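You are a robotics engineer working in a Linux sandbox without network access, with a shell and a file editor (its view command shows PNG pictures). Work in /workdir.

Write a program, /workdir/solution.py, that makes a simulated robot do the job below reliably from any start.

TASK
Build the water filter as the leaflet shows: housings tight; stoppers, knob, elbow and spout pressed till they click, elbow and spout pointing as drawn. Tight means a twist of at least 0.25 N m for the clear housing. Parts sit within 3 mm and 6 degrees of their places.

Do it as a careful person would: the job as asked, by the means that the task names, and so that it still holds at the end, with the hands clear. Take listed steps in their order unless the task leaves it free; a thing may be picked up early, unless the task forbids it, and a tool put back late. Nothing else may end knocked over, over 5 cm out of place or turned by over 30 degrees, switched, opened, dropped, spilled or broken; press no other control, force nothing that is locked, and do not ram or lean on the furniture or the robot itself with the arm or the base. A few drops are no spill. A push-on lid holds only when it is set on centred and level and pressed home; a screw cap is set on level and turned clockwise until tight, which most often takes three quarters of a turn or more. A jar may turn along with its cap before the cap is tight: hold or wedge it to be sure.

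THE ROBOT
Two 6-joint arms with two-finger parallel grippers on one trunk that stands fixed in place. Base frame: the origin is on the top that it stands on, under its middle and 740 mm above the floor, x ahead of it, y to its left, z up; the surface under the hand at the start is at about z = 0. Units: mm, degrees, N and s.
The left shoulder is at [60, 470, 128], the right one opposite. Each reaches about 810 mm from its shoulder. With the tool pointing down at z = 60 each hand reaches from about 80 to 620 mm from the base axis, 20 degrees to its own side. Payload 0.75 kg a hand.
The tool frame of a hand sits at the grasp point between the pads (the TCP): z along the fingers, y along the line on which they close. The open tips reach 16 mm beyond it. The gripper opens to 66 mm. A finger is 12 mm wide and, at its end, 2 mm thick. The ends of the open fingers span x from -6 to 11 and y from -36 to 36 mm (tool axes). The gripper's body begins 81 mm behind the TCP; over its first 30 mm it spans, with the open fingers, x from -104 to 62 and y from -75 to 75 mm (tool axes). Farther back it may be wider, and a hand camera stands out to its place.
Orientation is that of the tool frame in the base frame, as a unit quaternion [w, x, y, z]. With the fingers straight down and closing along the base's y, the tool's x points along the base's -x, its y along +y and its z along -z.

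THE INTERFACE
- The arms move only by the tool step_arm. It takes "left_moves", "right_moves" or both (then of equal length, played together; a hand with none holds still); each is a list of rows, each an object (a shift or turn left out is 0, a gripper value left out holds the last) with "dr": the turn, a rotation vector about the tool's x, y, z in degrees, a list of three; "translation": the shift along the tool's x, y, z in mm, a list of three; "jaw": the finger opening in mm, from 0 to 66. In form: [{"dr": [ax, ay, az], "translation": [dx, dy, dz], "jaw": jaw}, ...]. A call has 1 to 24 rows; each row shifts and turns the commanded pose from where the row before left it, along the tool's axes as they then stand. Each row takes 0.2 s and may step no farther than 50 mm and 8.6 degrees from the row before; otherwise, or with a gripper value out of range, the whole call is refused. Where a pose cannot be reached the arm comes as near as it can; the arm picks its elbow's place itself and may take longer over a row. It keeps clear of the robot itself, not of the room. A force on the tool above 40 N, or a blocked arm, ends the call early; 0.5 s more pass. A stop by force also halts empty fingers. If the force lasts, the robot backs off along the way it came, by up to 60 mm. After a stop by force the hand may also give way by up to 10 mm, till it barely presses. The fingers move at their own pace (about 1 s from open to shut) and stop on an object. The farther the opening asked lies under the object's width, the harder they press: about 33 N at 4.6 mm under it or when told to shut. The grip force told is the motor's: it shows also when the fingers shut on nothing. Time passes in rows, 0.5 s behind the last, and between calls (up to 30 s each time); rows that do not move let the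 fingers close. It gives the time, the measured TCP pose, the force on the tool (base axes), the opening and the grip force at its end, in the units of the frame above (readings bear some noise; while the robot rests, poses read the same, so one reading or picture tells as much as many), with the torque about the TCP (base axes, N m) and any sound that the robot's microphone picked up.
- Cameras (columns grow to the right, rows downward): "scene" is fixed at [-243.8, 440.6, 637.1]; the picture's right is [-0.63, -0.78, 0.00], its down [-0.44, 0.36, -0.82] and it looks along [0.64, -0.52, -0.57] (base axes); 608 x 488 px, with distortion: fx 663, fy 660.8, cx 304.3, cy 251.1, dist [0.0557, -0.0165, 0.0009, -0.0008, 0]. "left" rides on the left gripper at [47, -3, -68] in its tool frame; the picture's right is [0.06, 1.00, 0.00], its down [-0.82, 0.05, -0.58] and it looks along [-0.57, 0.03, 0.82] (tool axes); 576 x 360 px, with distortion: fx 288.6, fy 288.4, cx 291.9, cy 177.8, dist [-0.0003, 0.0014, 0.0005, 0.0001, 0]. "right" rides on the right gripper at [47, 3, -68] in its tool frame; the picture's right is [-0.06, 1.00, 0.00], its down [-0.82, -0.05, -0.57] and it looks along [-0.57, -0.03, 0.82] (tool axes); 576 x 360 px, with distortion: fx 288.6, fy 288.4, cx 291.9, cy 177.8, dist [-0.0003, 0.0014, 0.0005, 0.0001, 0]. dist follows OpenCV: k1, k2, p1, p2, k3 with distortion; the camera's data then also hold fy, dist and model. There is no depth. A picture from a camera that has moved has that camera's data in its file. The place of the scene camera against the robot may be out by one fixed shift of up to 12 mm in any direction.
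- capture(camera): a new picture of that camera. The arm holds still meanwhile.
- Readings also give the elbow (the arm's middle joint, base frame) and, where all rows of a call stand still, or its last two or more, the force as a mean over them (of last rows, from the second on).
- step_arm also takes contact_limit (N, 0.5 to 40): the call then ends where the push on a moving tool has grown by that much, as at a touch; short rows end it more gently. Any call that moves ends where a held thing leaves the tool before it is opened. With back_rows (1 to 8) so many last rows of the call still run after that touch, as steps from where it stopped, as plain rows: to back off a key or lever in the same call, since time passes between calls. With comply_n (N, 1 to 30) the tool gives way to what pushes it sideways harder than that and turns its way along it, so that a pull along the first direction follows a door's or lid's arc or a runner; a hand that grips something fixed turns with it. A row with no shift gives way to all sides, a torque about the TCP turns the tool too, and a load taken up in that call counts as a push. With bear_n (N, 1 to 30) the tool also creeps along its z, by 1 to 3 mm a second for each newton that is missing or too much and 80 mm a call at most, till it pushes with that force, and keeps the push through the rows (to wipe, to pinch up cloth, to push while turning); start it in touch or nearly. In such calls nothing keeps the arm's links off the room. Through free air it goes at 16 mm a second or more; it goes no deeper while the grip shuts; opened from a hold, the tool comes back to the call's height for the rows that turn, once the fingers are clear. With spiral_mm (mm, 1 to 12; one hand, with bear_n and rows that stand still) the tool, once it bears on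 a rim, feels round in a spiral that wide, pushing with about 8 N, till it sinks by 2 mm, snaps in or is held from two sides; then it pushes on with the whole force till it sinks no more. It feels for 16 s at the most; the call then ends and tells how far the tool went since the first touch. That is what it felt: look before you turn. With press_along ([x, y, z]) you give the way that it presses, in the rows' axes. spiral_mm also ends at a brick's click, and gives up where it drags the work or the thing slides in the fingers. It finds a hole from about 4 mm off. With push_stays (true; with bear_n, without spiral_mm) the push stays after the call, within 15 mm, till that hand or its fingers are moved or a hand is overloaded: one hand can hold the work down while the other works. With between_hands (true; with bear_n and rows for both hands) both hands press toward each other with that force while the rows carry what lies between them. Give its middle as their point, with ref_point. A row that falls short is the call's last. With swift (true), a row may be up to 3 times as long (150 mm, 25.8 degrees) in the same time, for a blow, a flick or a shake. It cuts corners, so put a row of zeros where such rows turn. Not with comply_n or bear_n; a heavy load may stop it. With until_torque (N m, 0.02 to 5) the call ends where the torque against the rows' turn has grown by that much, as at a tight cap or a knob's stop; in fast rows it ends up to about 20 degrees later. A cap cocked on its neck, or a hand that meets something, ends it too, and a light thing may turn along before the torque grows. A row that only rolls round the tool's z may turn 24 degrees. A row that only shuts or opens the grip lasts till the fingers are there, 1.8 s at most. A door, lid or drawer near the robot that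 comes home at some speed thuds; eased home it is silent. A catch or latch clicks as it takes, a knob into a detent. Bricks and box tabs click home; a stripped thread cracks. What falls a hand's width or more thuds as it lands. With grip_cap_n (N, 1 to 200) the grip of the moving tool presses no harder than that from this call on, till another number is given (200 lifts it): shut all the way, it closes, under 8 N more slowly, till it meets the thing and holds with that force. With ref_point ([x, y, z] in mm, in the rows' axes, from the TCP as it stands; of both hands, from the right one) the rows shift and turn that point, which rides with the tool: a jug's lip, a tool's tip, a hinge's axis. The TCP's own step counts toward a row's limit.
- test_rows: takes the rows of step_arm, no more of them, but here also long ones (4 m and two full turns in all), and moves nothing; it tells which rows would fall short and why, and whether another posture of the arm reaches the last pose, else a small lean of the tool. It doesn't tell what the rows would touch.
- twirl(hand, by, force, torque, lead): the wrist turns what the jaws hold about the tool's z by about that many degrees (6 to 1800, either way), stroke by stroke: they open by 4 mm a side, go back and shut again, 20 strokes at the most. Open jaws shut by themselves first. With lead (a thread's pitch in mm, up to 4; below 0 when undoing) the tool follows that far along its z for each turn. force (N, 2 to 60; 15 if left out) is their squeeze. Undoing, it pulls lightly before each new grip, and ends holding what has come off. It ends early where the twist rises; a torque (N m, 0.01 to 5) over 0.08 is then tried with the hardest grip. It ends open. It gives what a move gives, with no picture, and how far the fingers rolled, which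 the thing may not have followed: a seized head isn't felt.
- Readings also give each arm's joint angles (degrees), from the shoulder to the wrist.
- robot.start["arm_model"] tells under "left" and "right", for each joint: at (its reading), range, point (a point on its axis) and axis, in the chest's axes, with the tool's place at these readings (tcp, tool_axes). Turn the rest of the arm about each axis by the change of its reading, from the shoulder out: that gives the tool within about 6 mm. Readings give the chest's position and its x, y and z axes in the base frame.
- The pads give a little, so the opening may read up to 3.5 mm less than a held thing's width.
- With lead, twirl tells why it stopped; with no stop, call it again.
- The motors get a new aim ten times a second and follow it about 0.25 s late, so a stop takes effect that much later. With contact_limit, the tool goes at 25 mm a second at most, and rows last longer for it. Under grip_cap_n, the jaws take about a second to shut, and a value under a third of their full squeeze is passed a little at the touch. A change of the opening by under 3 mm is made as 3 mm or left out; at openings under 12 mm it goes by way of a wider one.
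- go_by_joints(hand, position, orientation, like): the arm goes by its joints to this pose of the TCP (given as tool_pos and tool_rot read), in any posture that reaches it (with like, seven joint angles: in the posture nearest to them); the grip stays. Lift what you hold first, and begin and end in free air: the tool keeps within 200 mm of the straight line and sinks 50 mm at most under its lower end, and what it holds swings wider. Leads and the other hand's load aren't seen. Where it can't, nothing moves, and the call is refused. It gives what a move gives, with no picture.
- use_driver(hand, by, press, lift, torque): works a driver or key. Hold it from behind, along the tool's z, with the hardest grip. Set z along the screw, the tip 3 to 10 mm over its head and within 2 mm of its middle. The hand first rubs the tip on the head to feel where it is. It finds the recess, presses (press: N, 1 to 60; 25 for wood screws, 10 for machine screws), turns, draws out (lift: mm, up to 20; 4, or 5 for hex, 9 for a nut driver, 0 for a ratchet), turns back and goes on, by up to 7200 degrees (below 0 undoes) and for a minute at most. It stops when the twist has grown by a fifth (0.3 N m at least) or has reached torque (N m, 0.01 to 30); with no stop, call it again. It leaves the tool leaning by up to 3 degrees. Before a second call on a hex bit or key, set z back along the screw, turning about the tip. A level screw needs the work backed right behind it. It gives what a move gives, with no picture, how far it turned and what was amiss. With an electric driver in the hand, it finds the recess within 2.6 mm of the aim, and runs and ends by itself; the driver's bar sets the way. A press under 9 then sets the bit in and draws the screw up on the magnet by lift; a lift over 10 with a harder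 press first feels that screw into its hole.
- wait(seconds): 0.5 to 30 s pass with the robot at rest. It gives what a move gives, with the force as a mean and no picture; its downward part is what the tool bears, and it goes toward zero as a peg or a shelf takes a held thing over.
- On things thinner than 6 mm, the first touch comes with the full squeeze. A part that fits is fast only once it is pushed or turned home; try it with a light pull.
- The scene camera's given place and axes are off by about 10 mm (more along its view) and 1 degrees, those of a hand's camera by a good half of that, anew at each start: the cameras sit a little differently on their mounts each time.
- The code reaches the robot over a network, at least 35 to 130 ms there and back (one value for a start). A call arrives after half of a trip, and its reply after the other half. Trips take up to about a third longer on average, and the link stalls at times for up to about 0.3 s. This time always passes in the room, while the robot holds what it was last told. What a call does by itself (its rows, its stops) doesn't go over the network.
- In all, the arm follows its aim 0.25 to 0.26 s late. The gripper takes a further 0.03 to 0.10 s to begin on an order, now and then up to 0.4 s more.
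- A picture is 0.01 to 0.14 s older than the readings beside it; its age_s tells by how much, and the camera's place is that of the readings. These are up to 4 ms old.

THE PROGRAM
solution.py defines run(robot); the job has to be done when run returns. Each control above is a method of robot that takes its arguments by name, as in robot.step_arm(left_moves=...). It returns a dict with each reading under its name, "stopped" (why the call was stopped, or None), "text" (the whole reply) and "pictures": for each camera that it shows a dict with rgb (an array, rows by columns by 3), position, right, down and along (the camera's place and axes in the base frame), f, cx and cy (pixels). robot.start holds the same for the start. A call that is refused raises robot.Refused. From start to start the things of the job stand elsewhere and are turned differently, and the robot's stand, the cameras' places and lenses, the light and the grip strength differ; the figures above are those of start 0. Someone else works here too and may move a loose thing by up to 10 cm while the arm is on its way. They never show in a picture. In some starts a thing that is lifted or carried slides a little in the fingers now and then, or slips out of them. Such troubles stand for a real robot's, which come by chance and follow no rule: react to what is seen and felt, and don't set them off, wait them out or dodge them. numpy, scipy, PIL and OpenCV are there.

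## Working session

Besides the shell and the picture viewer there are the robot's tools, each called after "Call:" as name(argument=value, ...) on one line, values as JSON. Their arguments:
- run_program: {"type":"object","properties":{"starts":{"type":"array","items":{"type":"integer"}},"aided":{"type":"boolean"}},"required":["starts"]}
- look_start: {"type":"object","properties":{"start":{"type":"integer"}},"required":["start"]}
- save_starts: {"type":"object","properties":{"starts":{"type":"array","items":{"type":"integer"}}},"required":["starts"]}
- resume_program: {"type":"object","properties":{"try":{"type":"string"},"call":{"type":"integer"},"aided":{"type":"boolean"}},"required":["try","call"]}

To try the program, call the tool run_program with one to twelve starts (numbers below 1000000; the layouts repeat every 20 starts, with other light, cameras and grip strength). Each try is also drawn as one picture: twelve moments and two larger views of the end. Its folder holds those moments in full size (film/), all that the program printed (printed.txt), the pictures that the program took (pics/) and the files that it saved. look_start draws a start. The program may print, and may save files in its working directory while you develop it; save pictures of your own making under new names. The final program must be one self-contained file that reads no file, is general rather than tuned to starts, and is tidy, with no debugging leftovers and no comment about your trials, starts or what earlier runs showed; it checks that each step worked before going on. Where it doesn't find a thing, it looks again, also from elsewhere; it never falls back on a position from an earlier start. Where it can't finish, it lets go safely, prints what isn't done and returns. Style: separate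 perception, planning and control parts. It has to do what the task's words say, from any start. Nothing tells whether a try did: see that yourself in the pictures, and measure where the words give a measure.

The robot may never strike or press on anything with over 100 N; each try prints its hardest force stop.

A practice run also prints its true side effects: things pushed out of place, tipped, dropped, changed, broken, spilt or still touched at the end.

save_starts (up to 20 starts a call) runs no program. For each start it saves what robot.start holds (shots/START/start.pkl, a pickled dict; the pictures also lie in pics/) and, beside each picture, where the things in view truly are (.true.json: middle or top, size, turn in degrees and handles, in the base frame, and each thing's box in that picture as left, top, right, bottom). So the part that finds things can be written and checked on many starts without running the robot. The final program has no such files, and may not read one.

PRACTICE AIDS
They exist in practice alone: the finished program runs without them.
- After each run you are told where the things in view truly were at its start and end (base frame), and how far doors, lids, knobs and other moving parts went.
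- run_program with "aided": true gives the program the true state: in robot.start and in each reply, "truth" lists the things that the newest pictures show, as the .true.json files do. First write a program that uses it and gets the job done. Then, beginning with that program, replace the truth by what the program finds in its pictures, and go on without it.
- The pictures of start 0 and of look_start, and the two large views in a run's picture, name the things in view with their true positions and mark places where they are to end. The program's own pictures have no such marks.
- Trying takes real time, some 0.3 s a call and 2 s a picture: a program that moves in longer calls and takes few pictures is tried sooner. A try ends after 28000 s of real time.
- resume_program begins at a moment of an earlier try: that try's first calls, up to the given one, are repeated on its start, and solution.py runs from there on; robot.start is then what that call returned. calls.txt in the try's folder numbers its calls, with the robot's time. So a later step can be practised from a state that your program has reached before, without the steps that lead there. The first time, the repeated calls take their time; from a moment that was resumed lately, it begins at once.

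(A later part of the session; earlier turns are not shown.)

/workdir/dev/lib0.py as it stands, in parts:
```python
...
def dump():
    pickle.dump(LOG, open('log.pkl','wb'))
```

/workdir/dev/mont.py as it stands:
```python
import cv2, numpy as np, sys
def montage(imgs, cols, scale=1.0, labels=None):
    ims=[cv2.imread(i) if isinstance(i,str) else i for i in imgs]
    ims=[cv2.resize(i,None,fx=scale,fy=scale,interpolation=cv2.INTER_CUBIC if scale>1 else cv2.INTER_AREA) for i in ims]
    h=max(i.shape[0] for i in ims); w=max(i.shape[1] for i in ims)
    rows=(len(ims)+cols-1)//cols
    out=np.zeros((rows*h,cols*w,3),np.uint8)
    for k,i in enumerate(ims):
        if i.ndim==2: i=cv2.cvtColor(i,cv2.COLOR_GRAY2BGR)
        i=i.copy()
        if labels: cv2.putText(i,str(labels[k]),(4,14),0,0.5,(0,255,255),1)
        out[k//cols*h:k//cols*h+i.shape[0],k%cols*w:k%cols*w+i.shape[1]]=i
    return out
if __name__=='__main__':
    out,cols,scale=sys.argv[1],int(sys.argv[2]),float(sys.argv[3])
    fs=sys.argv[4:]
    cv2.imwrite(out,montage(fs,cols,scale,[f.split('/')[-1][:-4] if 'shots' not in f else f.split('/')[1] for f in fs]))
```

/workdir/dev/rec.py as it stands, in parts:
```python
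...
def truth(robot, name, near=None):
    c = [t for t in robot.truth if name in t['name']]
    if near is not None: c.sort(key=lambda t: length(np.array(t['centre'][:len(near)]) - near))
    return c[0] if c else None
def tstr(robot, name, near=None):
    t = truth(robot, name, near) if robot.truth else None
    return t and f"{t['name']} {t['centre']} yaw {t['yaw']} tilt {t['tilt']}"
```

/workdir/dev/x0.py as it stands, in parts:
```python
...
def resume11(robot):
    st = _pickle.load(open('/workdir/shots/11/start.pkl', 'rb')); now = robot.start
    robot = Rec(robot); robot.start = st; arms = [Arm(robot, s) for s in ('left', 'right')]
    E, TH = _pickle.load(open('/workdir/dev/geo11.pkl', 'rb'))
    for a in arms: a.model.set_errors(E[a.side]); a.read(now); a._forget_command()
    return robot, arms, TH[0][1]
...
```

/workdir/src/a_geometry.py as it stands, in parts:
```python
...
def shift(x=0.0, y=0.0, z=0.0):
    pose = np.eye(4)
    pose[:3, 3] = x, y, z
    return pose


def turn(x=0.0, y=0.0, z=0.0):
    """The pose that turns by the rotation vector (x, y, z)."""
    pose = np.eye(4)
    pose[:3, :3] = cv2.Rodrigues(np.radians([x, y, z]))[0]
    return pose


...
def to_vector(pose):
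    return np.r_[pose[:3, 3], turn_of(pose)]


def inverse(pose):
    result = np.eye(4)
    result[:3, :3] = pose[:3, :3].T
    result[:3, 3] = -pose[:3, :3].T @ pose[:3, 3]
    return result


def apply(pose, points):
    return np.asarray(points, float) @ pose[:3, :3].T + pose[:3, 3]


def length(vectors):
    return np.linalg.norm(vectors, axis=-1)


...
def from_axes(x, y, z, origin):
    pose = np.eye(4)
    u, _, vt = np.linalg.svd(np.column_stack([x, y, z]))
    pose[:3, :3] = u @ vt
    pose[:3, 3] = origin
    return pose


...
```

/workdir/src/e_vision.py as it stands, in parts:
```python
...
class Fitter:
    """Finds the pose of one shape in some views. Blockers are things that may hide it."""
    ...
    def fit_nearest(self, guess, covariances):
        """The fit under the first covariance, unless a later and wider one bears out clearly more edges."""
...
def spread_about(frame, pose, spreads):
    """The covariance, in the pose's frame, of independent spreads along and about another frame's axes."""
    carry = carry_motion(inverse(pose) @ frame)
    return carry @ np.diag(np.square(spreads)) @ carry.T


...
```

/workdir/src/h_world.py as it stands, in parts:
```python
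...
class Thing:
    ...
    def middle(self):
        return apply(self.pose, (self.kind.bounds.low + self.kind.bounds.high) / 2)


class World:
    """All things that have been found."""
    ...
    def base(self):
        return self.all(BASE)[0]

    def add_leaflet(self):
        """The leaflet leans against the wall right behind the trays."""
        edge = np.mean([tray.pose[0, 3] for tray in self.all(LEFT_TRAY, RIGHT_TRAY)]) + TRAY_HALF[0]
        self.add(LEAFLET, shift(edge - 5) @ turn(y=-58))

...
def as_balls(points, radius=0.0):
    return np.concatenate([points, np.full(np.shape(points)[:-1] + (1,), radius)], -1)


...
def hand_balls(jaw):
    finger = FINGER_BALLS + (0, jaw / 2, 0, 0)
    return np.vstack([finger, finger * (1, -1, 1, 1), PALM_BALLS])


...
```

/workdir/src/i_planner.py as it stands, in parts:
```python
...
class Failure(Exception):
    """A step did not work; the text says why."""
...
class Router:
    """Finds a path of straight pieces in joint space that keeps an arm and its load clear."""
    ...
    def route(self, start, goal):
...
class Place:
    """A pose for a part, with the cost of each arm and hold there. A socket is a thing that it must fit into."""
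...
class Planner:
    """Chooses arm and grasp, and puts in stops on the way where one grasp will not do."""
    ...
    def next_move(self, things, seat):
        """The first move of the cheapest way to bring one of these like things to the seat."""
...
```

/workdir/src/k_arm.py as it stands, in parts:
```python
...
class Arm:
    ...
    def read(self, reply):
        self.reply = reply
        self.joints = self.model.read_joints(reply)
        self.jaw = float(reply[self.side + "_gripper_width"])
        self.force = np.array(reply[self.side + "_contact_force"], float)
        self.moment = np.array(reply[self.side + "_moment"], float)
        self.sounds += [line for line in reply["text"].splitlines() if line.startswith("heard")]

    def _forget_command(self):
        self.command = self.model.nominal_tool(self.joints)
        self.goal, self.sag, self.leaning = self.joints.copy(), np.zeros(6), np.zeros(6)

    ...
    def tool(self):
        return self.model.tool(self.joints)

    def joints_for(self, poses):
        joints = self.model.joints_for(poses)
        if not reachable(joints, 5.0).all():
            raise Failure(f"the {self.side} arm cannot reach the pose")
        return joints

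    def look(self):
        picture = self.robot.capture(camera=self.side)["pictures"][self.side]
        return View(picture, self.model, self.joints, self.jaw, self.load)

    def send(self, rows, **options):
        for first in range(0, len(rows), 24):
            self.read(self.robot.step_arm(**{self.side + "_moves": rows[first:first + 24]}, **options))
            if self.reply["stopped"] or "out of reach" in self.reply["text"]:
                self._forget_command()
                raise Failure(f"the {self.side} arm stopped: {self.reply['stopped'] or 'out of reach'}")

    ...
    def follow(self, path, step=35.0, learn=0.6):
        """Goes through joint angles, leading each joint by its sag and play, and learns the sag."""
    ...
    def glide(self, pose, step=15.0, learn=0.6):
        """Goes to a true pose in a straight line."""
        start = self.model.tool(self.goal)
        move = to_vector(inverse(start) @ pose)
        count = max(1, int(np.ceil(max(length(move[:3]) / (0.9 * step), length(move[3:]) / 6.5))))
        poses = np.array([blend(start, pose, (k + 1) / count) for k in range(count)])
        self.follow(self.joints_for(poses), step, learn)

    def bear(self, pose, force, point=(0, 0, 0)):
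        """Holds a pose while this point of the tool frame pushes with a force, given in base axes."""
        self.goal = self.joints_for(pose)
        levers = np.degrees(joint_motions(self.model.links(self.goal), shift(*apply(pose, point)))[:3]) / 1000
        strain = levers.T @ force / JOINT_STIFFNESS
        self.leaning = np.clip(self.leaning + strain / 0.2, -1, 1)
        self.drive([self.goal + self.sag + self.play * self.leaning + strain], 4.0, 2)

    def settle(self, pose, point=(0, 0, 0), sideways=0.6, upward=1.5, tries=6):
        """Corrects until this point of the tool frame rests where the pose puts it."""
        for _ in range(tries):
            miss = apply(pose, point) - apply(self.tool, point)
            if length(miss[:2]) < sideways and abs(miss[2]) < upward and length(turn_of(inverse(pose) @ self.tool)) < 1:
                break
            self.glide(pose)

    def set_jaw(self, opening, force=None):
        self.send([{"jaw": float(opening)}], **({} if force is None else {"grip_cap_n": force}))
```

```bash
cd /workdir && cat dev/stub.py dev/rec.py dev/x0.py dev/x2.py dev/exp017.py dev/env.py dev/dry.py dev/short.py dev/show.py dev/tw.py
```

```text
import glob as _glob, os as _os
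_os.environ['OPENBLAS_NUM_THREADS'] = '1'
for _f in sorted(_glob.glob('/workdir/src/*.py')) + ['/workdir/dev/rec.py', '/workdir/dev/x0.py', '/workdir/dev/x2.py', '/workdir/dev/exp.py']:
    exec(compile(open(_f).read(), _f, 'exec'))


# ---- dev recorder ----
import pickle as _pickle, time as _time, traceback as _tb
np.set_printoptions(precision=2, suppress=True, linewidth=220)
_LOG = open('log.txt', 'w'); _VIEWS = open('views.pkl', 'wb'); _N = dict(calls=0, views=0); TRUTH = {}
def log(*a):
    print(f"[{_N['calls']}]", *a, file=_LOG); _LOG.flush()
class Rec:
    def __init__(s, robot): s._r = robot; s.start = robot.start; s.Refused = robot.Refused; s.truth = robot.start.get('truth')
    def __getattr__(s, name):
        def call(**kw):
            r = getattr(s._r, name)(**kw); _N['calls'] += 1
            s.truth = r.get('truth')
            if name == 'capture':
                s.pic = list(r['pictures'].values())[0]
                if 'heard' in r.get('text', ''): log('CAPTURE', r['text'][:300])
            else:
                extra = [l for l in r['text'].split('\n') if not l.startswith(('left_', 'right_', 'chest', 'time', 'left joints allow', 'right joints allow', 'truth'))]
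                if extra or r['stopped']: log('  <<', name, {k: v for k, v in kw.items() if 'moves' not in k}, 'stopped:', r['stopped'], '|', ' | '.join(extra))
            return r
        return call
_look = Arm.look
def _rec_look(self, *a, tag='', **k):
    v = _look(self, *a, **k); v.number = _N['views']; _N['views'] += 1
    pic = dict(self.robot.pic); pic['rgb'] = cv2.imencode('.png', np.asarray(pic['rgb']))[1]
    _pickle.dump(dict(n=v.number, call=_N['calls'], tag=tag, side=self.side, pic=pic, joints=v.joints, jaw=v.jaw, errors=self.model.errors.copy(), mount0=self.model.nominal_mount, truth=self.robot.truth, load=getattr(self, 'load_tag', None)), _VIEWS); _VIEWS.flush()
    return v
Arm.look = _rec_look
def truth(robot, name, near=None):
    c = [t for t in robot.truth if name in t['name']]
    if near is not None: c.sort(key=lambda t: length(np.array(t['centre'][:len(near)]) - near))
    return c[0] if c else None
def tstr(robot, name, near=None):
    t = truth(robot, name, near) if robot.truth else None
    return t and f"{t['name']} {t['centre']} yaw {t['yaw']} tilt {t['tilt']}"
DOWN = turn(y=180)
class Th: pass
def az(arm, p): return heading(np.array(p) - arm.model.root[:3, 3])
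def aimat(arm, t, dist, yaw=0, tilt=0, roll=0, spin=0):
    R = turn(z=az(arm, t) + yaw) @ turn(y=-tilt) @ turn(x=roll) @ DOWN @ turn(z=spin)
    return shift(*(np.array(t) - apply(R, np.array([47, 0, -68]) + dist * np.array([-0.33, 0, 0.944])))) @ R
def goj(arm, pose):
    q = arm.model.joints_for(pose); assert np.isfinite(q).all() and q[4] < 124 and abs(q[5])<173, q
    return arm.follow([q])
def calibrate(robot, arms):
    C = Calibration([a.model for a in arms]); t = truth(robot, 'filter'); b = Th(); b.pose = shift(*t['centre'][:2]) @ turn(z=t['yaw'])
    C.add_thing(b, np.diag([.3, .3, .1, .02, .02, .3]) ** 2)
    goj(arms[1], shift(300, -400, 250) @ DOWN)
    for arm in arms:
        c = b.pose[:3, 3] + [0, 0, 35]
        for k, a in enumerate([(290, 0, 15), (260, 0, 30, 0, 50), (240, 0, 12, 15, -60), (220, 0, 10, -15, 90), (210, 0, 5, 0, 0), (210, 0, 30, 10, -30)]):
            goj(arm, aimat(arm, c, *a)); v = arm.look(tag='cal')
            if k < 3:
                f = FingerFitter(v).fit(v.tool, C.doubt(v, None)); C.add_sighting(v, None, f); C.solve(); v.refresh()
            f = Fitter([v], BASE_SOLIDS).fit(b.pose, C.doubt(v, b) * 1.5)
            log('cal', round(f.score, 2), f.count, to_vector(inverse(b.pose) @ f.pose))
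            if f.score > .55: C.add_sighting(v, b, f); C.solve()
        log(arm.side, np.round(arm.model.errors, 3).tolist())
        arm.glide(shift(z=90) @ arm.tool, 40)
        goj(arm, shift(300, arm.model.root[1, 3] * .8, 250) @ DOWN)
    _pickle.dump(([(a.model.errors, a.model.nominal_mount) for a in arms], b.pose), open('cal.pkl', 'wb'))
    return b
STIFF = np.array([60, 350, 250, 20, 55, 12.]) / 57.3
_STATE = open('state.pkl', 'wb')
def resume11(robot):
    st = _pickle.load(open('/workdir/shots/11/start.pkl', 'rb')); now = robot.start
    robot = Rec(robot); robot.start = st; arms = [Arm(robot, s) for s in ('left', 'right')]
    E, TH = _pickle.load(open('/workdir/dev/geo11.pkl', 'rb'))
    for a in arms: a.model.set_errors(E[a.side]); a.read(now); a._forget_command()
    return robot, arms, TH[0][1]
def st(arm, tag, ref, hold=np.eye(4)):
    log(tag, 'miss', to_vector(inverse(ref) @ arm.tool @ hold), 'dq', arm.aim - arm.joints, 'f', arm.force, arm.reply[arm.side + '_moment'], 'jaw', arm.jaw, arm.reply[arm.side + '_gripper_force'])
    _pickle.dump((tag, arm.side, arm.aim, arm.joints, arm.force, arm.reply[arm.side + '_moment']), _STATE); _STATE.flush()
def grasp(z, yaw, tilt=0, depth=8, x=0, y=0):
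    """tool pose in part frame: pad point (2.5,0,depth) at (x,y,z)"""
    return shift(x, y, z) @ turn(z=yaw) @ turn(y=-tilt) @ DOWN @ shift(-2.5, 0, -depth)
def inhand(arm, kind, hold, tag='held'):
    arm.load = None; arm.load_tag = (kind, hold); v = arm.look(tag=tag)
    f = Fitter([v], SOLIDS[kind], in_hand=True).fit(v.tool @ hold, spread_about(v.tool @ shift(2.5, 0, 8), v.tool @ hold, [2, .3, 5, .5, 4, .5]))
    log('inhand', v.number, round(f.score, 2), f.count, to_vector(inverse(v.tool @ hold) @ f.pose), 'pred', (v.tool @ hold)[:3, 3])
    return inverse(v.tool) @ f.pose
def pick(arm, kind, name, P, G, opening, force, high=260, lift=40):
    T = P @ G; arm.set_jaw(opening)
    if arm.tool[2, 3] < high - 10: arm.glide(shift(z=high - arm.tool[2, 3]) @ arm.tool, 35)
    goj(arm, shift(z=high - T[2, 3]) @ T); arm.glide(shift(z=25) @ T, 30); arm.settle(shift(z=22) @ T); arm.glide(T, 8); arm.settle(T); st(arm, 'at ' + name, T)
    arm.set_jaw(0, force); st(arm, 'shut', T); hold = inverse(arm.tool) @ P; hold[1, 3] += inverse(G)[1, 3] - hold[1, 3]
    arm.glide(shift(z=lift) @ T, 8); st(arm, 'lifted', T); hold = inhand(arm, kind, hold); log(tstr(arm.robot, name, arm.tool[:3, 3]))
    arm.glide(shift(z=high - T[2, 3]) @ T, 30)
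    return hold
def lower(arm, hold, S, zs, high=260):
    T = S @ inverse(hold); goj(arm, shift(z=high - T[2, 3]) @ T); arm.glide(shift(z=zs[0] + 6) @ T, 25); arm.settle(shift(z=zs[0]) @ T, hold[:3, 3]); st(arm, 'over', S, hold)
    for z in zs[1:]: arm.glide(shift(z=z) @ T, 8, learn=0.3 * (arm.force[2] < 6)); st(arm, f'down {z}', S, hold)
def push(arm, hold, S, forces):
    for F in forces:
        z = max((inverse(S) @ arm.tool @ hold)[2, 3], -3); arm.bear(shift(z=z) @ S @ inverse(hold), np.array([0, 0, -F]), hold[:3, 3]); st(arm, f'push {F}', S, hold)
    arm.bear(arm.tool, np.zeros(3)); st(arm, 'eased', S, hold)
def release(arm, name, S, opening, up=50):
    arm.set_jaw(opening); arm.glide(shift(z=up) @ arm.tool, 10); arm.load_tag = None; arm.look(tag='placed'); log('PLACED', tstr(arm.robot, name, S[:2, 3]), 'seat', S[:3, 3])
def travel(W, arm, tool, skip=None):
    hand = hand_balls(arm.jaw)
    if arm.load: hand = np.vstack([hand, as_balls(apply(arm.load[1], skip.kind.skin), 2.0)])
    path = Router(W, arm.model, hand, skip).route(arm.goal, arm.joints_for(tool) if np.ndim(tool) == 2 else tool)
    for q in path: arm.follow([q], 40, learn=.6)
def blockers(W, t): return [o for o in W.things if o is not t and (o.kind.pinches or o.kind is BASE)]
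def take(W, arm, m):
    t = m.thing; arm.set_jaw(m.hold.pinch.opening); T = m.start @ m.hold.tool; travel(W, arm, T @ shift(z=-APPROACH))
    arm.load_tag = None; v = arm.look(tag='gate'); f = Fitter([v], t.kind.solids, blockers(W, t)).fit(m.start, spread_about(shift(*t.pose[:3, 3]), m.start, [3, 3, 1, 2, 2, 6 if t.kind.symmetry else .01]))
    log('gate', t.kind.name, m.side, m.hold.lean, v.number, round(f.score, 2), f.count, to_vector(inverse(m.start) @ f.pose))
    T = f.pose @ m.hold.tool; arm.settle(T @ shift(z=-20), sideways=1); arm.glide(T, 8); arm.settle(T, sideways=1); st(arm, 'at', T)
    arm.set_jaw(0, t.kind.grip); st(arm, 'shut', T); hold = inverse(arm.tool) @ f.pose; hold[1, 3] = inverse(m.hold.tool)[1, 3]
    arm.glide(shift(z=m.source.depth + HOVER) @ T, 10); arm.load = (t.kind.solids, hold)
def regard(W, arm, m, end):
    t = m.thing; hold = arm.load[1]; arm.load_tag = (t.kind.name, hold); v = arm.look(tag='hover')
    f = Fitter([v], t.kind.solids, in_hand=True).fit(v.tool @ hold, spread_about(v.tool @ shift(2.5, 0, 8), v.tool @ hold, [2, .4, 4, 1.5, 4, 4 if t.kind.symmetry else .5]))
    log('inhand', v.number, round(f.score, 2), f.count, to_vector(inverse(v.tool @ hold) @ f.pose)); arm.load = (t.kind.solids, inverse(v.tool) @ f.pose)
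    k = m.place.socket
    if k:
        f = Fitter([v], k.kind.solids, [b for b in blockers(W, k) if b is not t]).fit(k.pose, spread_about(shift(*end[:3, 3]), k.pose, [2, 2, 1, .3, .3, .7]))
        log('socket', round(f.score, 2), f.count, to_vector(inverse(k.pose) @ f.pose)); return f.pose @ inverse(k.pose) @ end
    return end
def put(W, arm, m, F=(3,), off=(0, 0), spiral=False):
    t = m.thing; d = m.place.depth; travel(W, arm, shift(z=d + HOVER) @ m.end @ inverse(arm.load[1]), t)
    S = regard(W, arm, m, m.end); hold = arm.load[1]; T = shift(*off) @ S @ inverse(hold)
    arm.settle(shift(z=d + 7) @ T, hold[:3, 3]); z = d + 7
    while z > t.kind.drop:
        z = max(t.kind.drop, z - (4 if z > d - 8 or z < 20 else 15)); arm.glide(shift(z=z) @ T, 8, learn=0.3 * (arm.force[2] < 7)); st(arm, f'down {z}', S, hold)
        if (inverse(S) @ arm.tool @ hold)[2, 3] > z + 3: log('BLOCKED'); break
    if spiral:
        try: arm.send([{}] * 2, bear_n=10, spiral_mm=5, press_along=(-arm.tool[2, :3]).tolist())
        except Failure as e: log(e)
        st(arm, 'spiral', S, hold); arm._forget_command(); arm.glide(arm.tool); st(arm, 'after', S, hold)
    n = len(arm.sounds)
    for f in F:
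        z = max((inverse(S) @ arm.tool @ hold)[2, 3], -3); arm.bear(shift(z=z) @ S @ inverse(hold), np.array([0, 0, -f]), hold[:3, 3]); st(arm, f'push {f}', S, hold)
        if len(arm.sounds) > n: break
    arm.bear(arm.tool, np.zeros(3)); arm.set_jaw(m.hold.pinch.opening); arm.load = None; st(arm, 'open', S, hold); arm.glide(arm.tool @ shift(z=-APPROACH), 10)
    arm.load_tag = None; v = arm.look(tag='placed'); f = Fitter([v], t.kind.solids, blockers(W, t)).fit(S, spread_about(shift(*S[:3, 3]), S, [2, 2, 3, 3, 3, 6 if t.kind.symmetry else .01]))
    t.pose = f.pose; log('PLACED', v.number, round(f.score, 2), to_vector(inverse(S) @ f.pose), tstr(arm.robot, t.kind.name.split()[-1], S[:2, 3]), 'seat', S[:3, 3])
def world11():
    W = World(); E, TH = _pickle.load(open('/workdir/dev/geo11.pkl', 'rb')); cs = [SEDIMENT, CERAMIC, CARBON]
    for t in TH: W.add(cs.pop(0) if t[0] == 'cartridge' else globals()[t[0].upper()], t[1])
    W.add(LEFT_TRAY, shift(348, 290)); W.add(RIGHT_TRAY, shift(348, -350)); W.add_leaflet()
    W.add(SPOUT, shift(359.6, -441, 7.7) @ turn(z=90) @ turn(y=3.6)); W.add(ELBOW, from_axes([-.99, -.09, -.08], [.08, .01, -1], [.09, -1, 0], [359, -225.5, 13.8]))
    return W
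PARK = np.array([0, -25, 85, 0, 105, 0.])
def run(robot):
    robot, arms, B = resume11(robot); W = world11(); P = Planner(W, [a.model for a in arms]); A = {a.side: a for a in arms}
    def use(side):
        for a in arms:
            if a.side != side and np.abs(a.goal - PARK).max() > 1: travel(W, a, PARK)
        return A[side]
    def step(k, **kw):
        kind, seat = STEPS[k]; S = Place(W.base.pose @ seat, W.base)
        for n in range(4):
            m = P.next_move([t for t in W.all(kind) if not t.mounted], S); arm = use(m.side); take(W, arm, m)
            if m.place is S: put(W, arm, m, (4, 8, 12, 16, 20, 25, 30) if kind.clicks else () if kind.drop else (3,), **kw); m.thing.mounted = True; return m.thing
            put(W, arm, m)
    for k in (0, 3, 6): step(k)
    h = step(9)
    for k in (12, 13, 14, 15):
        try: step(k)
        except Failure: log(_tb.format_exc()); break
    _pickle.dump([(t.kind.name, t.pose, t.mounted) for t in W.things], open('world.pkl', 'wb'))
import glob, pickle, sys, json, time, os
os.environ['OPENBLAS_NUM_THREADS']='1'
sys.path.insert(0,'/workdir/dev')
for _f in sorted(glob.glob('/workdir/src/*.py')): exec(compile(open(_f).read(),_f,'exec'))
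from mont import montage
np.set_printoptions(precision=2, suppress=True, linewidth=200)
def draw(v,items,scale=1.5,step=4,in_hand=False,mask=False):
    im=np.clip(v.image[:,:,::-1],0,255).astype(np.uint8).copy()
    if mask: im[v.free==0,0]=160
    im=cv2.resize(im,None,fx=scale,fy=scale,interpolation=cv2.INTER_CUBIC)
    for it in items:
        for c in Fitter([v],it[0],in_hand=in_hand).contours(it[1],step):
            for u in c.pixels: cv2.circle(im,tuple(np.round(((u+.5)*scale-.5)*16).astype(int).tolist()),11,it[2] if len(it)>2 else (0,0,255),-1,cv2.LINE_AA,4)
    return im
def save(ims,cols,scale=1.0,labels=None,name='a'): cv2.imwrite(f'/workdir/view/{name}.jpg',montage(ims,cols,scale,labels),[1,92])
def load_views(run):
    out=[]; f=open(f'/workdir/runs/{run}/views.pkl','rb')
    while True:
        try: out.append(pickle.load(f))
        except Exception: return out
_ST=pickle.load(open('/workdir/shots/0/start.pkl','rb'))
def mkview(d,errors=None,load=None):
    m=ArmModel(d['side'],_ST); m.nominal_mount=d['mount0']; m.set_errors(d['errors'] if errors is None else errors)
    pic=dict(d['pic']); pic['rgb']=cv2.imdecode(pic['rgb'],1)
    v=View(pic,m,d['joints'],d['jaw'],load); v.truth=d['truth']; v.number=d['n']; return v
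def crop(v,items,centre,size,out=400,step=3,in_hand=False,flip=True):
    c=v.pixels(np.array([centre],float))[0]; d=apply(inverse(v.pose),centre)[2]; half=size/2*v.focal[0]/d; s=out/(2*half)
    sg=-1 if flip else 1
    M=np.array([[sg*s,0,out/2-sg*s*c[0]],[0,sg*s,out/2-sg*s*c[1]]])
    im=cv2.warpAffine(np.clip(v.image[:,:,::-1],0,255).astype(np.uint8),M,(out,out),flags=cv2.INTER_CUBIC)
    for it in items:
        for k in Fitter([v],it[0],in_hand=in_hand).contours(it[1],step):
            for u in k.pixels@M[:,:2].T+M[:,2]: cv2.circle(im,tuple(np.round(u*16).astype(int).tolist()),14,it[2] if len(it)>2 else (0,0,255),-1,cv2.LINE_AA,4)
    return im
def strength(v,solids,T,px=1.5,blockers=()):
    cs=Fitter([v],solids,blockers).contours(T,px)
    if not cs: return np.zeros(0)
    c=cs[0]; return length(sample(v.slope_x,c.pixels)*c.normals[:,:1]+sample(v.slope_y,c.pixels)*c.normals[:,1:])
def tune(par,build,vts,keys,span=1.5,N=9):
    for k in keys:
        ds=np.linspace(-span,span,N); sc=[]
        for d in ds:
            S=build({**par,k:par[k]+d}); sc.append(np.mean(np.sqrt(np.concatenate([strength(v,S,T) for v,T in vts]))))
        i=int(np.clip(np.argmax(sc),1,N-2)); l,m,r=sc[i-1:i+2]
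        par[k]=round(float(par[k]+ds[i]+np.clip(0.5*(l-r)/min(l-2*m+r,-1e-9),-1,1)*(ds[1]-ds[0])),2)
    return par
KINDS={k.name:k for k in list(globals().values()) if isinstance(k,Kind)}
# kinematic dry run of dev/exp.py
import os,pickle,sys; os.makedirs('/tmp/dry',exist_ok=True); os.chdir('/tmp/dry')
exec(open('/workdir/dev/stub.py').read())
class Dry:
    class Refused(Exception): pass
    def __init__(s,n):
        s.start=pickle.load(open(f'/workdir/shots/{n}/start.pkl','rb')); s.r=dict(s.start,stopped=None,text='',truth=[]); s.m={k:ArmModel(k,s.start) for k in('left','right')}; s.T={k:s.m[k].read_tool(s.start) for k in s.m}
    def step_arm(s,**kw):
        for k,m in s.m.items():
            for row in kw.get(k+'_moves',[]):
                s.T[k]=s.T[k]@from_vector(np.r_[row.get('translation',[0,0,0]),row.get('dr',[0,0,0])]); s.r[k+'_gripper_width']=row.get('jaw',s.r[k+'_gripper_width'])
                q=m.joints_for(s.T[k]); assert (q>m.limits[:,0]-1).all() and (q<m.limits[:,1]+1).all(),(q,m.limits)
            q=m.joints_for(s.T[k])*m.signs; s.r[k+'_joint angles']=np.insert(q,2,0); s.r[k+'_tool_pos']=s.T[k][:3,3]; s.r[k+'_tool_rot']=np.roll(Rotation.from_matrix(s.T[k][:3,:3]).as_quat(),1)
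        return dict(s.r)
    def capture(s,camera): return dict(pictures={camera:s.start['pictures'][camera]},truth=[])
    def twirl(s,**k): return dict(s.r)
    wait=twirl
Fitter.fit=lambda s,g,c,tries=3: Fit(g,.8,100,np.eye(6),np.zeros(6))
run(Dry(int(sys.argv[1]))); print('ok',_N)
import sys,re
for l in sys.stdin:
    if 'nodq' in sys.argv: l=re.sub(r' dq \[[^\]]*\]','',l)
    if 'nom' in sys.argv: l=re.sub(r'\] \[[^\]]*\] jaw','] jaw',l)
    l=re.sub(r'-?\d+\.\d\d+',lambda m:('%.1f'%float(m.group())).replace('-0.0','0').replace('.0',''),l) if 'fine' not in sys.argv else l
    print(re.sub(r' +',' ',l).replace('[ ','[').replace(' ]',']').rstrip()[:260])
exec(open('/workdir/dev/env.py').read())
D=load_views(sys.argv[1]); ns=[int(a) for a in sys.argv[4:]] or range(len(D)); ims=[]
for n in ns:
    d=D[n]; v=mkview(d); ims.append(draw(v,[(KINDS[d['load'][0]].solids,v.tool@d['load'][1])] if d['load'] else [],float(sys.argv[3]),5,True))
save(ims,int(sys.argv[2]),1,[f"{n} {D[n]['tag']}" for n in ns])
# worlds from truth
from lay import layout
NAMES={'filter base':'BASE','seal ring':'RING','sediment cartridge':'SEDIMENT','carbon cartridge':'CARBON','ceramic cartridge':'CERAMIC','green stopper':'STOPPER','clear housing':'HOUSING','drip catcher':'CATCHER','valve knob':'KNOB','inlet elbow':'ELBOW','spout':'SPOUT'}
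def true_world(s,seed=0):
    rnd=np.random.default_rng(seed+s*100); W=World(); L=layout(s)
    for t in L:
        k=globals()[NAMES[t['name']]]; c=np.array(t['centre'])
        if k is SPOUT: continue
        R=turn(z=t['yaw'])
        if k is ELBOW and t['tilt']>45: R=turn(z=t['yaw']+180)@turn(x=[-90,90][seed%2]); c[2]=13
        elif t['tilt']>20: R=turn(z=rnd.uniform(0,360))@turn(y=t['tilt'])
        P=shift(*(c-Thing(k,R).middle))@R
        if t['tilt']<20 and k is not ELBOW: P[2,3]=10.8 if k is RING else max(t['foot_top_z'][0],0)
        if k is BASE: P=shift(*c[:2])@R
        W.add(k,P)
    c=sorted([t.pose[:3,3] for t in W.all(*CARTRIDGES)],key=lambda p:p[1]); yaw=heading(c[-1]-c[0])-90
    W.add(LEFT_TRAY,shift(*c[0][:2])@turn(z=yaw)@shift(-95,84))
    c=sorted([t.pose[:3,3] for t in W.all(HOUSING)],key=lambda p:p[1]); yaw=heading(c[-1]-c[0])-90
    T=W.add(RIGHT_TRAY,shift(*c[-1][:2])@turn(z=yaw)@shift(-98,-84))
    W.add(SPOUT,T.pose@shift(12,-91,7.7)@turn(z=90)@turn(y=3.6)); W.add_leaflet(); return W
```

View /workdir/start0/pics/000_scene.png

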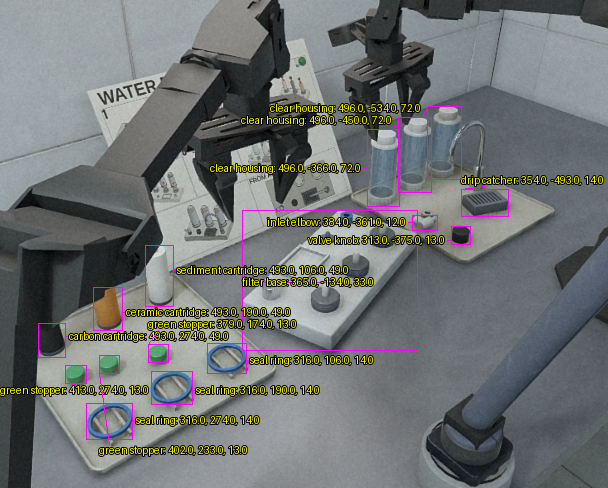

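```bash
cd /workdir && cat runs/017_start11/log.txt | python3 dev/short.py nodq nom | cut -c1-200 | tail -70; python3 - <<'E'
exec(open('/workdir/dev/env.py').read())
E,TH=pickle.load(open('/workdir/dev/geo11.pkl','rb'))
for t in TH: print(t[0], to_vector(t[1]))
E
```

```text
[70] socket 0.8 377 [-0.6 -0.9 0.4 -0.1 0.3 -0.1]
[74] down 7.0 miss [0 0.1 7.7 0.1 0.1 0.1] f [3.5 -17. 3.3] jaw 22.2 33.3
[75] down 3.0 miss [-0.1 -0.3 2.9 0 -0.2 0] f [3.8 -17.7 2.3] jaw 22.2 33.3
[76] down 0.0 miss [0.2 -0.5 1.8 -0.2 -0.3 0.] f [-0.3 2.1 -0.2] jaw 22.2 32.8
[77] push 4 miss [-0.5 -0.2 -1.2 0 0.1 0.] f [-1.6 4.8 0.1] jaw 22.2 33.0
[78] push 8 miss [-2.5 0.7 -7.4 0.4 0.9 0] f [0.7 -1.8 4.] jaw 22.2 33.1
[79] push 12 miss [-3.7 1.4 -12.8 0.6 1.4 0] f [1. -0.6 4.3] jaw 22.2 33.0
[80] push 16 miss [-4.8 1.9 -17.9 0.8 2 0] f [0. -1.7 3.6] jaw 22.2 33.7
[81] push 20 miss [-6.1 2.3 -22.9 1.1 2.6 0] f [1.3 -2.6 3.6] jaw 22.2 33.0
[82] push 25 miss [-7.8 3.1 -28.9 1.5 3.4 0] f [-0.8 4.5 0.4] jaw 22.2 33.0
[83] push 30 miss [-9.1 4.6 -33.9 1.8 4.1 -0.1] f [-0.8 1.3 2.4] jaw 22.2 33.0
[85] open miss [-10 4.9 -35.5 1.9 4.3 -0.1] f [1.4 -5.9 2.9] jaw 35.2 0.1
[87] PLACED 8 0.2 [-0.8 2 0.4 -0.3 -0.1 0.] green stopper [191.0, 93.0, 9.0] yaw -72.0 tilt 44 seat [192.4 -3.1 131.5]
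[92] gate housing right -10 9 0.7 432 [-1.3 -0.6 -0.9 -0.6 0.8 -0.]
[98] at miss [0.1 0.4 0.2 0 -0.1 0.1] f [-4.4 -1. 0.2] jaw 60.9 0.1
[99] shut miss [0.8 0.6 0.5 -0.2 0.2 -0.1] f [-0.8 -0.5 3.5] jaw 49.7 32.5
[104] inhand 10 0.7 582 [2.5 0.2 0.6 0.3 -1.4 -0.1]
[104] socket 0.9 254 [-0.2 1.6 -0.1 0.3 0 0.1]
[108] down 107.0 miss [-0.3 -0.7 107.3 -0.1 -0.1 0.1] f [6.1 16.7 6.3] jaw 49.7 32.8
[109] down 103.0 miss [-0.5 -0.5 102 -0.2 -0.1 0.2] f [6.4 18.1 5.3] jaw 49.7 32.6
[110] down 99.0 miss [-0.7 -0.5 98.2 0.1 0.1 0] f [7.2 16.1 5.9] jaw 49.7 33.1
[111] down 95.0 miss [-1.2 0.1 94.7 0.1 0.2 -0.1] f [4.1 7.6 4.7] jaw 49.7 32.9
[112] down 80.0 miss [-0.2 -0.9 78.4 -0.3 -0.1 0.1] f [7.5 15.9 5.2] jaw 49.7 32.8
[113] down 65.0 miss [0 -0.9 64.3 -0. 0 -0.1] f [6.2 14.9 4.7] jaw 49.7 33.1
[114] down 50.0 miss [0.5 0.2 53.2 0.1 -0.1 -0.1] f [3. 7.4 3.] jaw 49.7 32.6
[114] BLOCKED
[115] push 3 miss [1.4 -2.1 48.5 -0.5 -0.4 0] f [-4.2 -10.1 -4.1] jaw 49.7 32.8
[117] open miss [0.5 -2.4 47.4 -0.6 -0.2 0] f [-0.2 -2.5 0.7] jaw 60.7 0.0
[119] PLACED 11 0.7 [2.7 -0.7 -2.6 -0.2 -0.9 -0.] clear housing [192.0, -4.0, 114.0] yaw 145.0 tilt 0 seat [191.3 -1.8 46.3]
[123] gate drip catcher right -10 12 0.1 272 [6.4 -6.7 -0.1 1.2 1.1 8]
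[126] at miss [-0.3 0.3 0.6 0 -0.1 -0.2] f [1.1 1.4 3.4] jaw 57.9 0.1
[127] shut miss [0.6 0.5 1 -0.1 -0.1 -0.1] f [-2.4 -0.7 1.5] jaw 0.0 24.1
[132] inhand 13 0.0 0 [0. 0. 0. 0. 0. 0.]
[132] socket 0.8 269 [-0.4 0.1 0.5 -0.2 0 0]
[136] down 11.0 miss [-0.8 -2.7 13 -0.2 0.1 0.3] f [4. 4.6 1.3] jaw 0.0 23.9
[137] down 7.0 miss [-0.6 -2.1 8.3 -0.2 0.2 0.3] f [0.3 0.5 3.5] jaw 0.0 23.9
[138] down 3.0 miss [-1.3 0.2 3.4 0.2 0.2 -0.1] f [0.1 -0.4 4.3] jaw 0.0 24.1
[139] down 0.0 miss [0.2 0.3 -0.5 0.2 -0.1 -0.1] f [0.7 0.5 3.3] jaw 0.0 24.3
[140] push 3 miss [2.3 0.6 -4.1 0.1 -0.5 0.3] f [0.1 -0.1 4.6] jaw 0.0 23.8
[142] open miss [6 -8 -5.1 -0.1 -0.3 1.7] f [-1.2 1.9 3.3] jaw 57.6 0.1
[144] PLACED 14 1 [-0.7 1.7 -13.4 6.1 0.6 -0.2] drip catcher [339.0, -370.0, 14.0] yaw -91.0 tilt 0 seat [338.4 -20.6 35.7]
[147] gate knob right -10 15 0.9 110 [0.4 0.2 -0.1 0.1 -0.7 0.]
[149] at miss [0.6 -0.8 -1.3 -0.1 0.2 0.3] f [1.7 -0.1 4.5] jaw 41.4 0.1
[150] shut miss [0.4 0.1 0 -0.1 0.1 0.5] f [2.1 2. 3.5] jaw 28.8 33.3
[154] inhand 16 0.8 123 [2.5 -0.2 -1.9 -0.2 -7.2 0.1]
[154] socket 0.7 283 [-2.3 0.7 -1.7 -0.3 -0.3 0.5]
[161] down 15.0 miss [-0.3 0.4 16.1 0.2 0 0.4] f [-0.7 -0.4 4.2] jaw 28.8 33.1
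[162] down 11.0 miss [-1.1 0.1 11.2 -0.2 0.1 0.1] f [-0.6 -2.7 5.6] jaw 28.8 32.7
[163] down 7.0 miss [-2.2 0.4 10.5 0 0.5 -0.1] f [0.5 1.2 11.] jaw 29.0 33.6
[163] BLOCKED
[164] push 4 miss [-2.2 0.4 10.5 0.2 0.4 0.1] f [2.9 4. 8.9] jaw 28.8 33.0
[165] push 8 miss [-1.6 0 10.4 0.3 0.2 0.2] f [2.6 5.7 13.6] jaw 28.8 32.9
[166] push 12 miss [-1.5 -0.1 10.4 0.3 0.1 0.4] f [3.4 5.5 14.5] jaw 28.8 32.9
[167] push 16 miss [-1.4 -0.1 10.3 0.6 0 0.8] f [3.3 6.8 16.9] jaw 28.8 33.0
[168] push 20 miss [3.9 0.8 3.4 0. -1.1 0.1] f [4.3 10.1 8.9] jaw 29.3 32.9
[169] push 25 miss [4.9 -0.4 -3.8 -0.1 -1.2 0.2] f [2.9 6. 15.7] jaw 28.6 33.1
[170] << step_arm {} stopped: None | heard: snap
[170] push 30 miss [5.2 -0.1 -6.5 0.1 -1.1 0.1] f [3.5 7.5 26.5] jaw 28.6 32.8
[172] open miss [6 0.5 -7. 0.2 -1.4 0.2] f [0.7 0.8 3.6] jaw 41.8 0.2
[174] PLACED 17 1 [1.7 0.4 1.5 -0.5 0.8 -0.] valve knob [264.0, -58.0, 46.0] yaw -44.0 tilt 0 seat [262.6 -56.2 34.8]
[174] Traceback (most recent call last):
 File "/workdir/dev/exp.py", line 63, in run
 try: step(k)
 ~~~~^^^
 File "/workdir/dev/exp.py", line 57, in step
 m = P.next_move([t for t in W.all(kind) if not t.mounted], S); arm = use(m.side); take(W, arm, m)
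 File "/workdir/src/i_planner.py", line 170, in next_move
 raise Failure(f"no grasp brings the {best.thing.kind.name} to its seat")
<run_path>.Failure: no grasp brings the elbow to its seat

base [292.81   6.33   0.08   0.03   0.    25.39]
ring [265.78 206.    10.72  -0.    -0.     0.  ]
ring [265.97 290.31  10.74  -0.     0.     0.  ]
ring [266.03 374.5   10.88  -0.     0.     0.  ]
cartridge [443.33 205.77   4.09   0.     0.    -0.  ]
cartridge [443.07 290.26   4.    -0.01  -0.     0.  ]
cartridge [442.93 374.13   4.01  -0.    -0.    -0.  ]
stopper [362.96 374.1    3.99  -0.     0.     0.  ]
stopper [333.87 327.33   3.98  -0.     0.     0.  ]
stopper [331.   231.02   3.95   0.     0.     0.  ]
housing [ 446.51 -265.63    4.01   -0.01    0.01   -0.  ]
housing [ 446.18 -350.09    4.04   -0.      0.      0.  ]
housing [ 445.93 -434.6     4.      0.01    0.     -0.  ]
knob [ 297.84 -312.05    4.      0.      0.      0.  ]
catcher [ 262.77 -390.45    3.93    0.     -0.     89.95]
```

```bash
cd /workdir && cat > dev/x2.py <<'E'
def travel(W, arm, tool, skip=None):
    hand = hand_balls(arm.jaw)
    if arm.load: hand = np.vstack([hand, as_balls(apply(arm.load[1], skip.kind.skin), 2.0)])
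    path = Router(W, arm.model, hand, skip).route(arm.goal, arm.joints_for(tool) if np.ndim(tool) == 2 else tool)
    for q in path: arm.follow([q], 40, learn=.6)
def blockers(W, t): return [o for o in W.things if o is not t and (o.kind.pinches or o.kind is BASE)]
def take(W, arm, m):
    t = m.thing; arm.set_jaw(m.hold.pinch.opening); T = m.start @ m.hold.tool; travel(W, arm, T @ shift(z=-APPROACH))
    arm.load_tag = None; v = arm.look(tag='gate'); fr = shift(*t.pose[:3, 3]); y = 1 if t.kind.symmetry else .01
    f = Fitter([v], t.kind.solids, blockers(W, t)).fit_nearest(m.start, [spread_about(fr, m.start, s) for s in ([1, 1, .5, .5, .5, 2 * y], [3, 3, 1, 2, 2, 6 * y])])
    log('gate', t.kind.name, m.side, m.hold.lean, m.hold.pinch.width, v.number, round(f.score, 2), f.count, to_vector(inverse(m.start) @ f.pose))
    if f.score < .35:
        tr = truth(arm.robot, t.kind.name.split()[-1], t.pose[:2, 3]); log('MOVED', tr and tr['centre'])
        if tr is None or length(np.array(tr['centre'][:2]) - t.middle[:2]) > 10:
            if tr is None: arm.glide(shift(z=130) @ arm.tool, 30); arm.look(tag='lost'); tr = truth(arm.robot, t.kind.name.split()[-1], t.pose[:2, 3])
            t.pose = shift(*tr['centre'][:2], tr['foot_top_z'][0]) @ turn(z=tr['yaw']); return False
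    T = f.pose @ m.hold.tool; arm.settle(T @ shift(z=-20), sideways=1); arm.glide(T, 8); arm.settle(T, sideways=1); st(arm, 'at', T)
    arm.set_jaw(0, t.kind.grip); st(arm, 'shut', T); hold = inverse(arm.tool) @ f.pose; hold[1, 3] = inverse(m.hold.tool)[1, 3]
    arm.glide(shift(z=m.source.depth + HOVER) @ T, 10); arm.load = (t.kind.solids, hold); return True
def held(arm, m, v):
    t = m.thing; hold = arm.load[1]; P = v.tool @ hold; pad = v.tool @ shift(2.5, 0, 8); y = 3 if t.kind.symmetry else .5
    L0 = spread_about(pad, P, [.7, .3, .7, .5, .7, y]); L1 = L0 + spread_about(shift(*P[:3, 3]), P, [.01, .01, 6, .01, .01, .01]); L2 = L1 + spread_about(pad, P, [2.5, .3, 2.5, 1, 8, 1])
    f = Fitter([v], t.kind.solids, in_hand=True).fit_nearest(P, [L0, L1, L2])
    log('inhand', v.number, round(f.score, 2), f.count, to_vector(inverse(P) @ f.pose)); arm.load = (t.kind.solids, inverse(v.tool) @ f.pose)
def regard(W, arm, m, end):
    t = m.thing; arm.load_tag = (t.kind.name, arm.load[1]); v = arm.look(tag='hover'); held(arm, m, v)
    k = m.place.socket
    if k:
        fr = shift(*end[:3, 3]); solids = k.kind.solids[-2:] if k.kind is RIGHT_TRAY else k.kind.solids
        f = Fitter([v], solids, [b for b in blockers(W, k) if b is not t]).fit_nearest(k.pose, [spread_about(fr, k.pose, s) for s in ([.7, .7, .4, .1, .1, .2], [2.5, 2.5, .5, .1, .1, .8])])
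        log('socket', round(f.score, 2), f.count, to_vector(inverse(k.pose) @ f.pose)); return f.pose @ inverse(k.pose) @ end
    return end
def height(arm, S): return (inverse(S) @ arm.tool @ arm.load[1])[2, 3]
def descend(arm, m, S, off=(0, 0), low=0, quiet=False):
    d = m.place.depth; hold = arm.load[1]; T = shift(*off) @ S @ inverse(hold)
    arm.glide(shift(z=d + 9) @ T, 8); arm.settle(shift(z=d + 5) @ T, hold[:3, 3]); z = d + 5
    while z > low:
        z = max(low, z - (4 if z > d - 12 or z < 20 else 15)); arm.glide(shift(z=z) @ T, 8, learn=0.3 * (z > d - 2))
        if not quiet: st(arm, f'down {z}', S, hold)
        if height(arm, S) > z + 6: log('BLOCKED'); break
    st(arm, f'END off {off} z {z}', S, hold)
def spiral(arm, S):
    hold = arm.load[1]; t0 = arm.reply['time']; sag = arm.sag
    try: arm.send([{}] * 2, bear_n=8, spiral_mm=5, press_along=(-arm.tool[2, :3]).tolist())
    except Failure as e: log(e)
    st(arm, f"spiral {arm.reply['time'] - t0:.1f}s", S, hold); arm._forget_command(); arm.send([{'translation': (arm.tool[2, :3] * 3).round(1).tolist()}]); st(arm, 'after', S, hold)
def press(arm, m, S, F):
    n = len(arm.sounds); hold = arm.load[1]; P = arm.tool @ hold; S2 = S.copy(); S2[:2, 3] = P[:2, 3]
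    for f in F:
        z = max(height(arm, S), -3); arm.bear(shift(z=z) @ S2 @ inverse(hold), np.array([0, 0, -f]), hold[:3, 3]); st(arm, f'push {f}', S, hold)
        if len(arm.sounds) > n or height(arm, S) < -8: break
    arm.bear(arm.tool, np.zeros(3))
def leave(W, arm, m, S):
    t = m.thing; arm.set_jaw(m.hold.pinch.opening); st(arm, 'open', S, arm.load[1]); arm.load = None; arm.glide(arm.tool @ shift(z=-APPROACH), 10)
    arm.load_tag = None; v = arm.look(tag='placed'); y = 1 if t.kind.symmetry else .01
    f = Fitter([v], t.kind.solids, blockers(W, t)).fit_nearest(S, [spread_about(shift(*S[:3, 3]), S, s) for s in ([1, 1, 1, .5, .5, 3 * y], [2, 2, 3, 3, 3, 6 * y])])
    t.pose = f.pose; log('PLACED', v.number, round(f.score, 2), to_vector(inverse(S) @ f.pose), tstr(arm.robot, t.kind.name.split()[-1], S[:2, 3]), 'seat', S[:3, 3], tstr(arm.robot, 'filter'))
def put(W, arm, m, F=(3,), probes=()):
    t = m.thing; d = m.place.depth; travel(W, arm, shift(z=d + HOVER) @ m.end @ inverse(arm.load[1]), t)
    S = regard(W, arm, m, m.end); log('depth', d)
    for off in probes:
        descend(arm, m, S, off, max(d - 16, 0), True)
        arm.glide(shift(z=d + HOVER - height(arm, S)) @ arm.tool, 8, learn=0)
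    if probes: arm.glide(shift(z=d + HOVER) @ S @ inverse(arm.load[1]), 8); S = regard(W, arm, m, m.end)
    for k in range(4):
        descend(arm, m, S, low=t.kind.drop)
        if height(arm, S) < t.kind.drop + 5 or not m.place.socket: break
        arm.load_tag = (t.kind.name, arm.load[1]); arm.look(tag='blocked')
        arm.glide(shift(z=d + HOVER - height(arm, S)) @ arm.tool, 8, learn=0); S = regard(W, arm, m, m.end)
    else: raise Failure('blocked')
    press(arm, m, S, F); leave(W, arm, m, S)
def world11():
    W = World(); E, TH = _pickle.load(open('/workdir/dev/geo11.pkl', 'rb')); cs = [SEDIMENT, CERAMIC, CARBON]
    for t in TH: W.add(cs.pop(0) if t[0] == 'cartridge' else globals()[t[0].upper()], t[1])
    W.add(LEFT_TRAY, shift(348, 290)); W.add(RIGHT_TRAY, shift(348, -350)); W.add_leaflet()
    W.add(SPOUT, shift(359.6, -441, 7.7) @ turn(z=90) @ turn(y=3.6)); W.add(ELBOW, from_axes([-.99, -.09, -.08], [.08, .01, -1], [.09, -1, 0], [359, -225.5, 13.8]))
    return W
PARK = np.array([0, -25, 85, 0, 105, 0.])
def snapshot(W, arms):
    _pickle.dump(([(t.kind.name, t.pose, t.mounted) for t in W.things], [{k: getattr(a, k) for k in ('command', 'goal', 'sag', 'leaning')} for a in arms]), open(f"snap{_N['calls']}.pkl", 'wb')); log('SNAPSHOT')
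def restore(path, arms):
    things, states = _pickle.load(open(path, 'rb')); W = World(); W.things = []; K = {k.name: k for k in list(globals().values()) if isinstance(k, Kind)}
    for n, p, mo in things: W.add(K[n], p).mounted = mo
    for a, s in zip(arms, states): a.__dict__.update(s)
    return W
class Exp:
    def __init__(s, robot, snap=None):
        s.robot, s.arms, B = resume11(robot); s.W = restore(snap, s.arms) if snap else world11(); s.P = Planner(s.W, [a.model for a in s.arms])
    def use(s, side):
        for a in s.arms:
            if a.side != side and np.abs(a.goal - PARK).max() > 1: travel(s.W, a, PARK)
        return s.arms[side == 'right']
    def step(s, k, only=None, **kw):
        W = s.W; kind, seat = STEPS[k]; S = Place(W.base.pose @ seat, W.base)
        for n in range(5):
            m = s.P.next_move([only] if only else [t for t in W.all(kind) if not t.mounted], S); arm = s.use(m.side)
            if not take(W, arm, m): continue
            if m.place is S: put(W, arm, m, (4, 8, 12, 16, 20, 25, 30) if kind.clicks else () if kind.drop else (3,), **kw); m.thing.mounted = True; snapshot(W, s.arms); return m.thing
            put(W, arm, m)
E
cat > dev/exp.py <<'E'
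def run(robot):
    X = Exp(robot); PR = [(2, 0), (-2, 0), (0, 3), (-3, 0), (0, -4)]
    try:
        X.step(0); X.step(3, probes=PR); X.step(6, probes=PR[:4]); X.step(9, X.W.all(HOUSING)[0])
        X.step(12, probes=PR[:3]); X.step(13, probes=PR[:4]); X.step(14, probes=PR[:3]); X.step(15, probes=PR[:3])
    except Failure: log(_tb.format_exc())
E
```

```text
(no output)
```

Call:
resume_program(try="009_start11", call=29, aided=true)

```text
start 11: the program ran to its end; ended at 273 s after 195 calls; force stops 0; side effects: none; picture: runs/020_start11/film.png
truly, at the start (base frame, mm): filter base middle [293.0, 7.0, 33.0], turned 26.0 degrees; seal ring middle [266.0, 374.0, 14.0], turned -90.0 degrees; sediment cartridge middle [443.0, 206.0, 49.0], turned -90.0 degrees; seal ring middle [266.0, 290.0, 14.0], turned -90.0 degrees; carbon cartridge middle [443.0, 374.0, 49.0], turned -90.0 degrees; seal ring middle [266.0, 206.0, 14.0], turned -90.0 degrees; ceramic cartridge middle [443.0, 290.0, 49.0], turned -90.0 degrees; drip catcher middle [263.0, -390.0, 14.0], turned -90.0 degrees; green stopper middle [363.0, 374.0, 13.0], turned -90.0 degrees; clear housing middle [446.0, -266.0, 72.0], turned -90.0 degrees; green stopper middle [334.0, 327.0, 13.0], turned 64.0 degrees; clear housing middle [446.0, -350.0, 72.0], turned -90.0 degrees; green stopper middle [331.0, 231.0, 13.0], turned -13.0 degrees; clear housing middle [446.0, -434.0, 72.0], turned -90.0 degrees; inlet elbow middle [353.0, -245.0, 12.0], turned 6.0 degrees; valve knob middle [298.0, -312.0, 13.0], turned 121.0 degrees
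truly, at the end (base frame, mm): filter base middle [293.0, 7.0, 33.0], turned 26.0 degrees; seal ring middle [266.0, 374.0, 14.0], turned -90.0 degrees; sediment cartridge middle [192.0, -4.0, 94.0], turned -48.0 degrees; seal ring middle [193.0, -4.0, 35.0], turned -19.0 degrees; carbon cartridge middle [443.0, 374.0, 49.0], turned -90.0 degrees; seal ring middle [266.0, 206.0, 14.0], turned -90.0 degrees; ceramic cartridge middle [443.0, 290.0, 49.0], turned -90.0 degrees; drip catcher middle [263.0, -390.0, 14.0], turned -90.0 degrees; green stopper middle [363.0, 374.0, 13.0], turned -90.0 degrees; clear housing middle [447.0, -268.0, 72.0], turned -95.0 degrees; green stopper middle [334.0, 327.0, 13.0], turned 64.0 degrees; clear housing middle [446.0, -350.0, 72.0], turned -90.0 degrees; green stopper middle [192.0, -4.0, 140.0], turned -18.0 degrees; clear housing middle [446.0, -434.0, 72.0], turned -90.0 degrees; inlet elbow middle [353.0, -245.0, 12.0], turned 6.0 degrees; valve knob middle [298.0, -312.0, 13.0], turned 121.0 degrees
```

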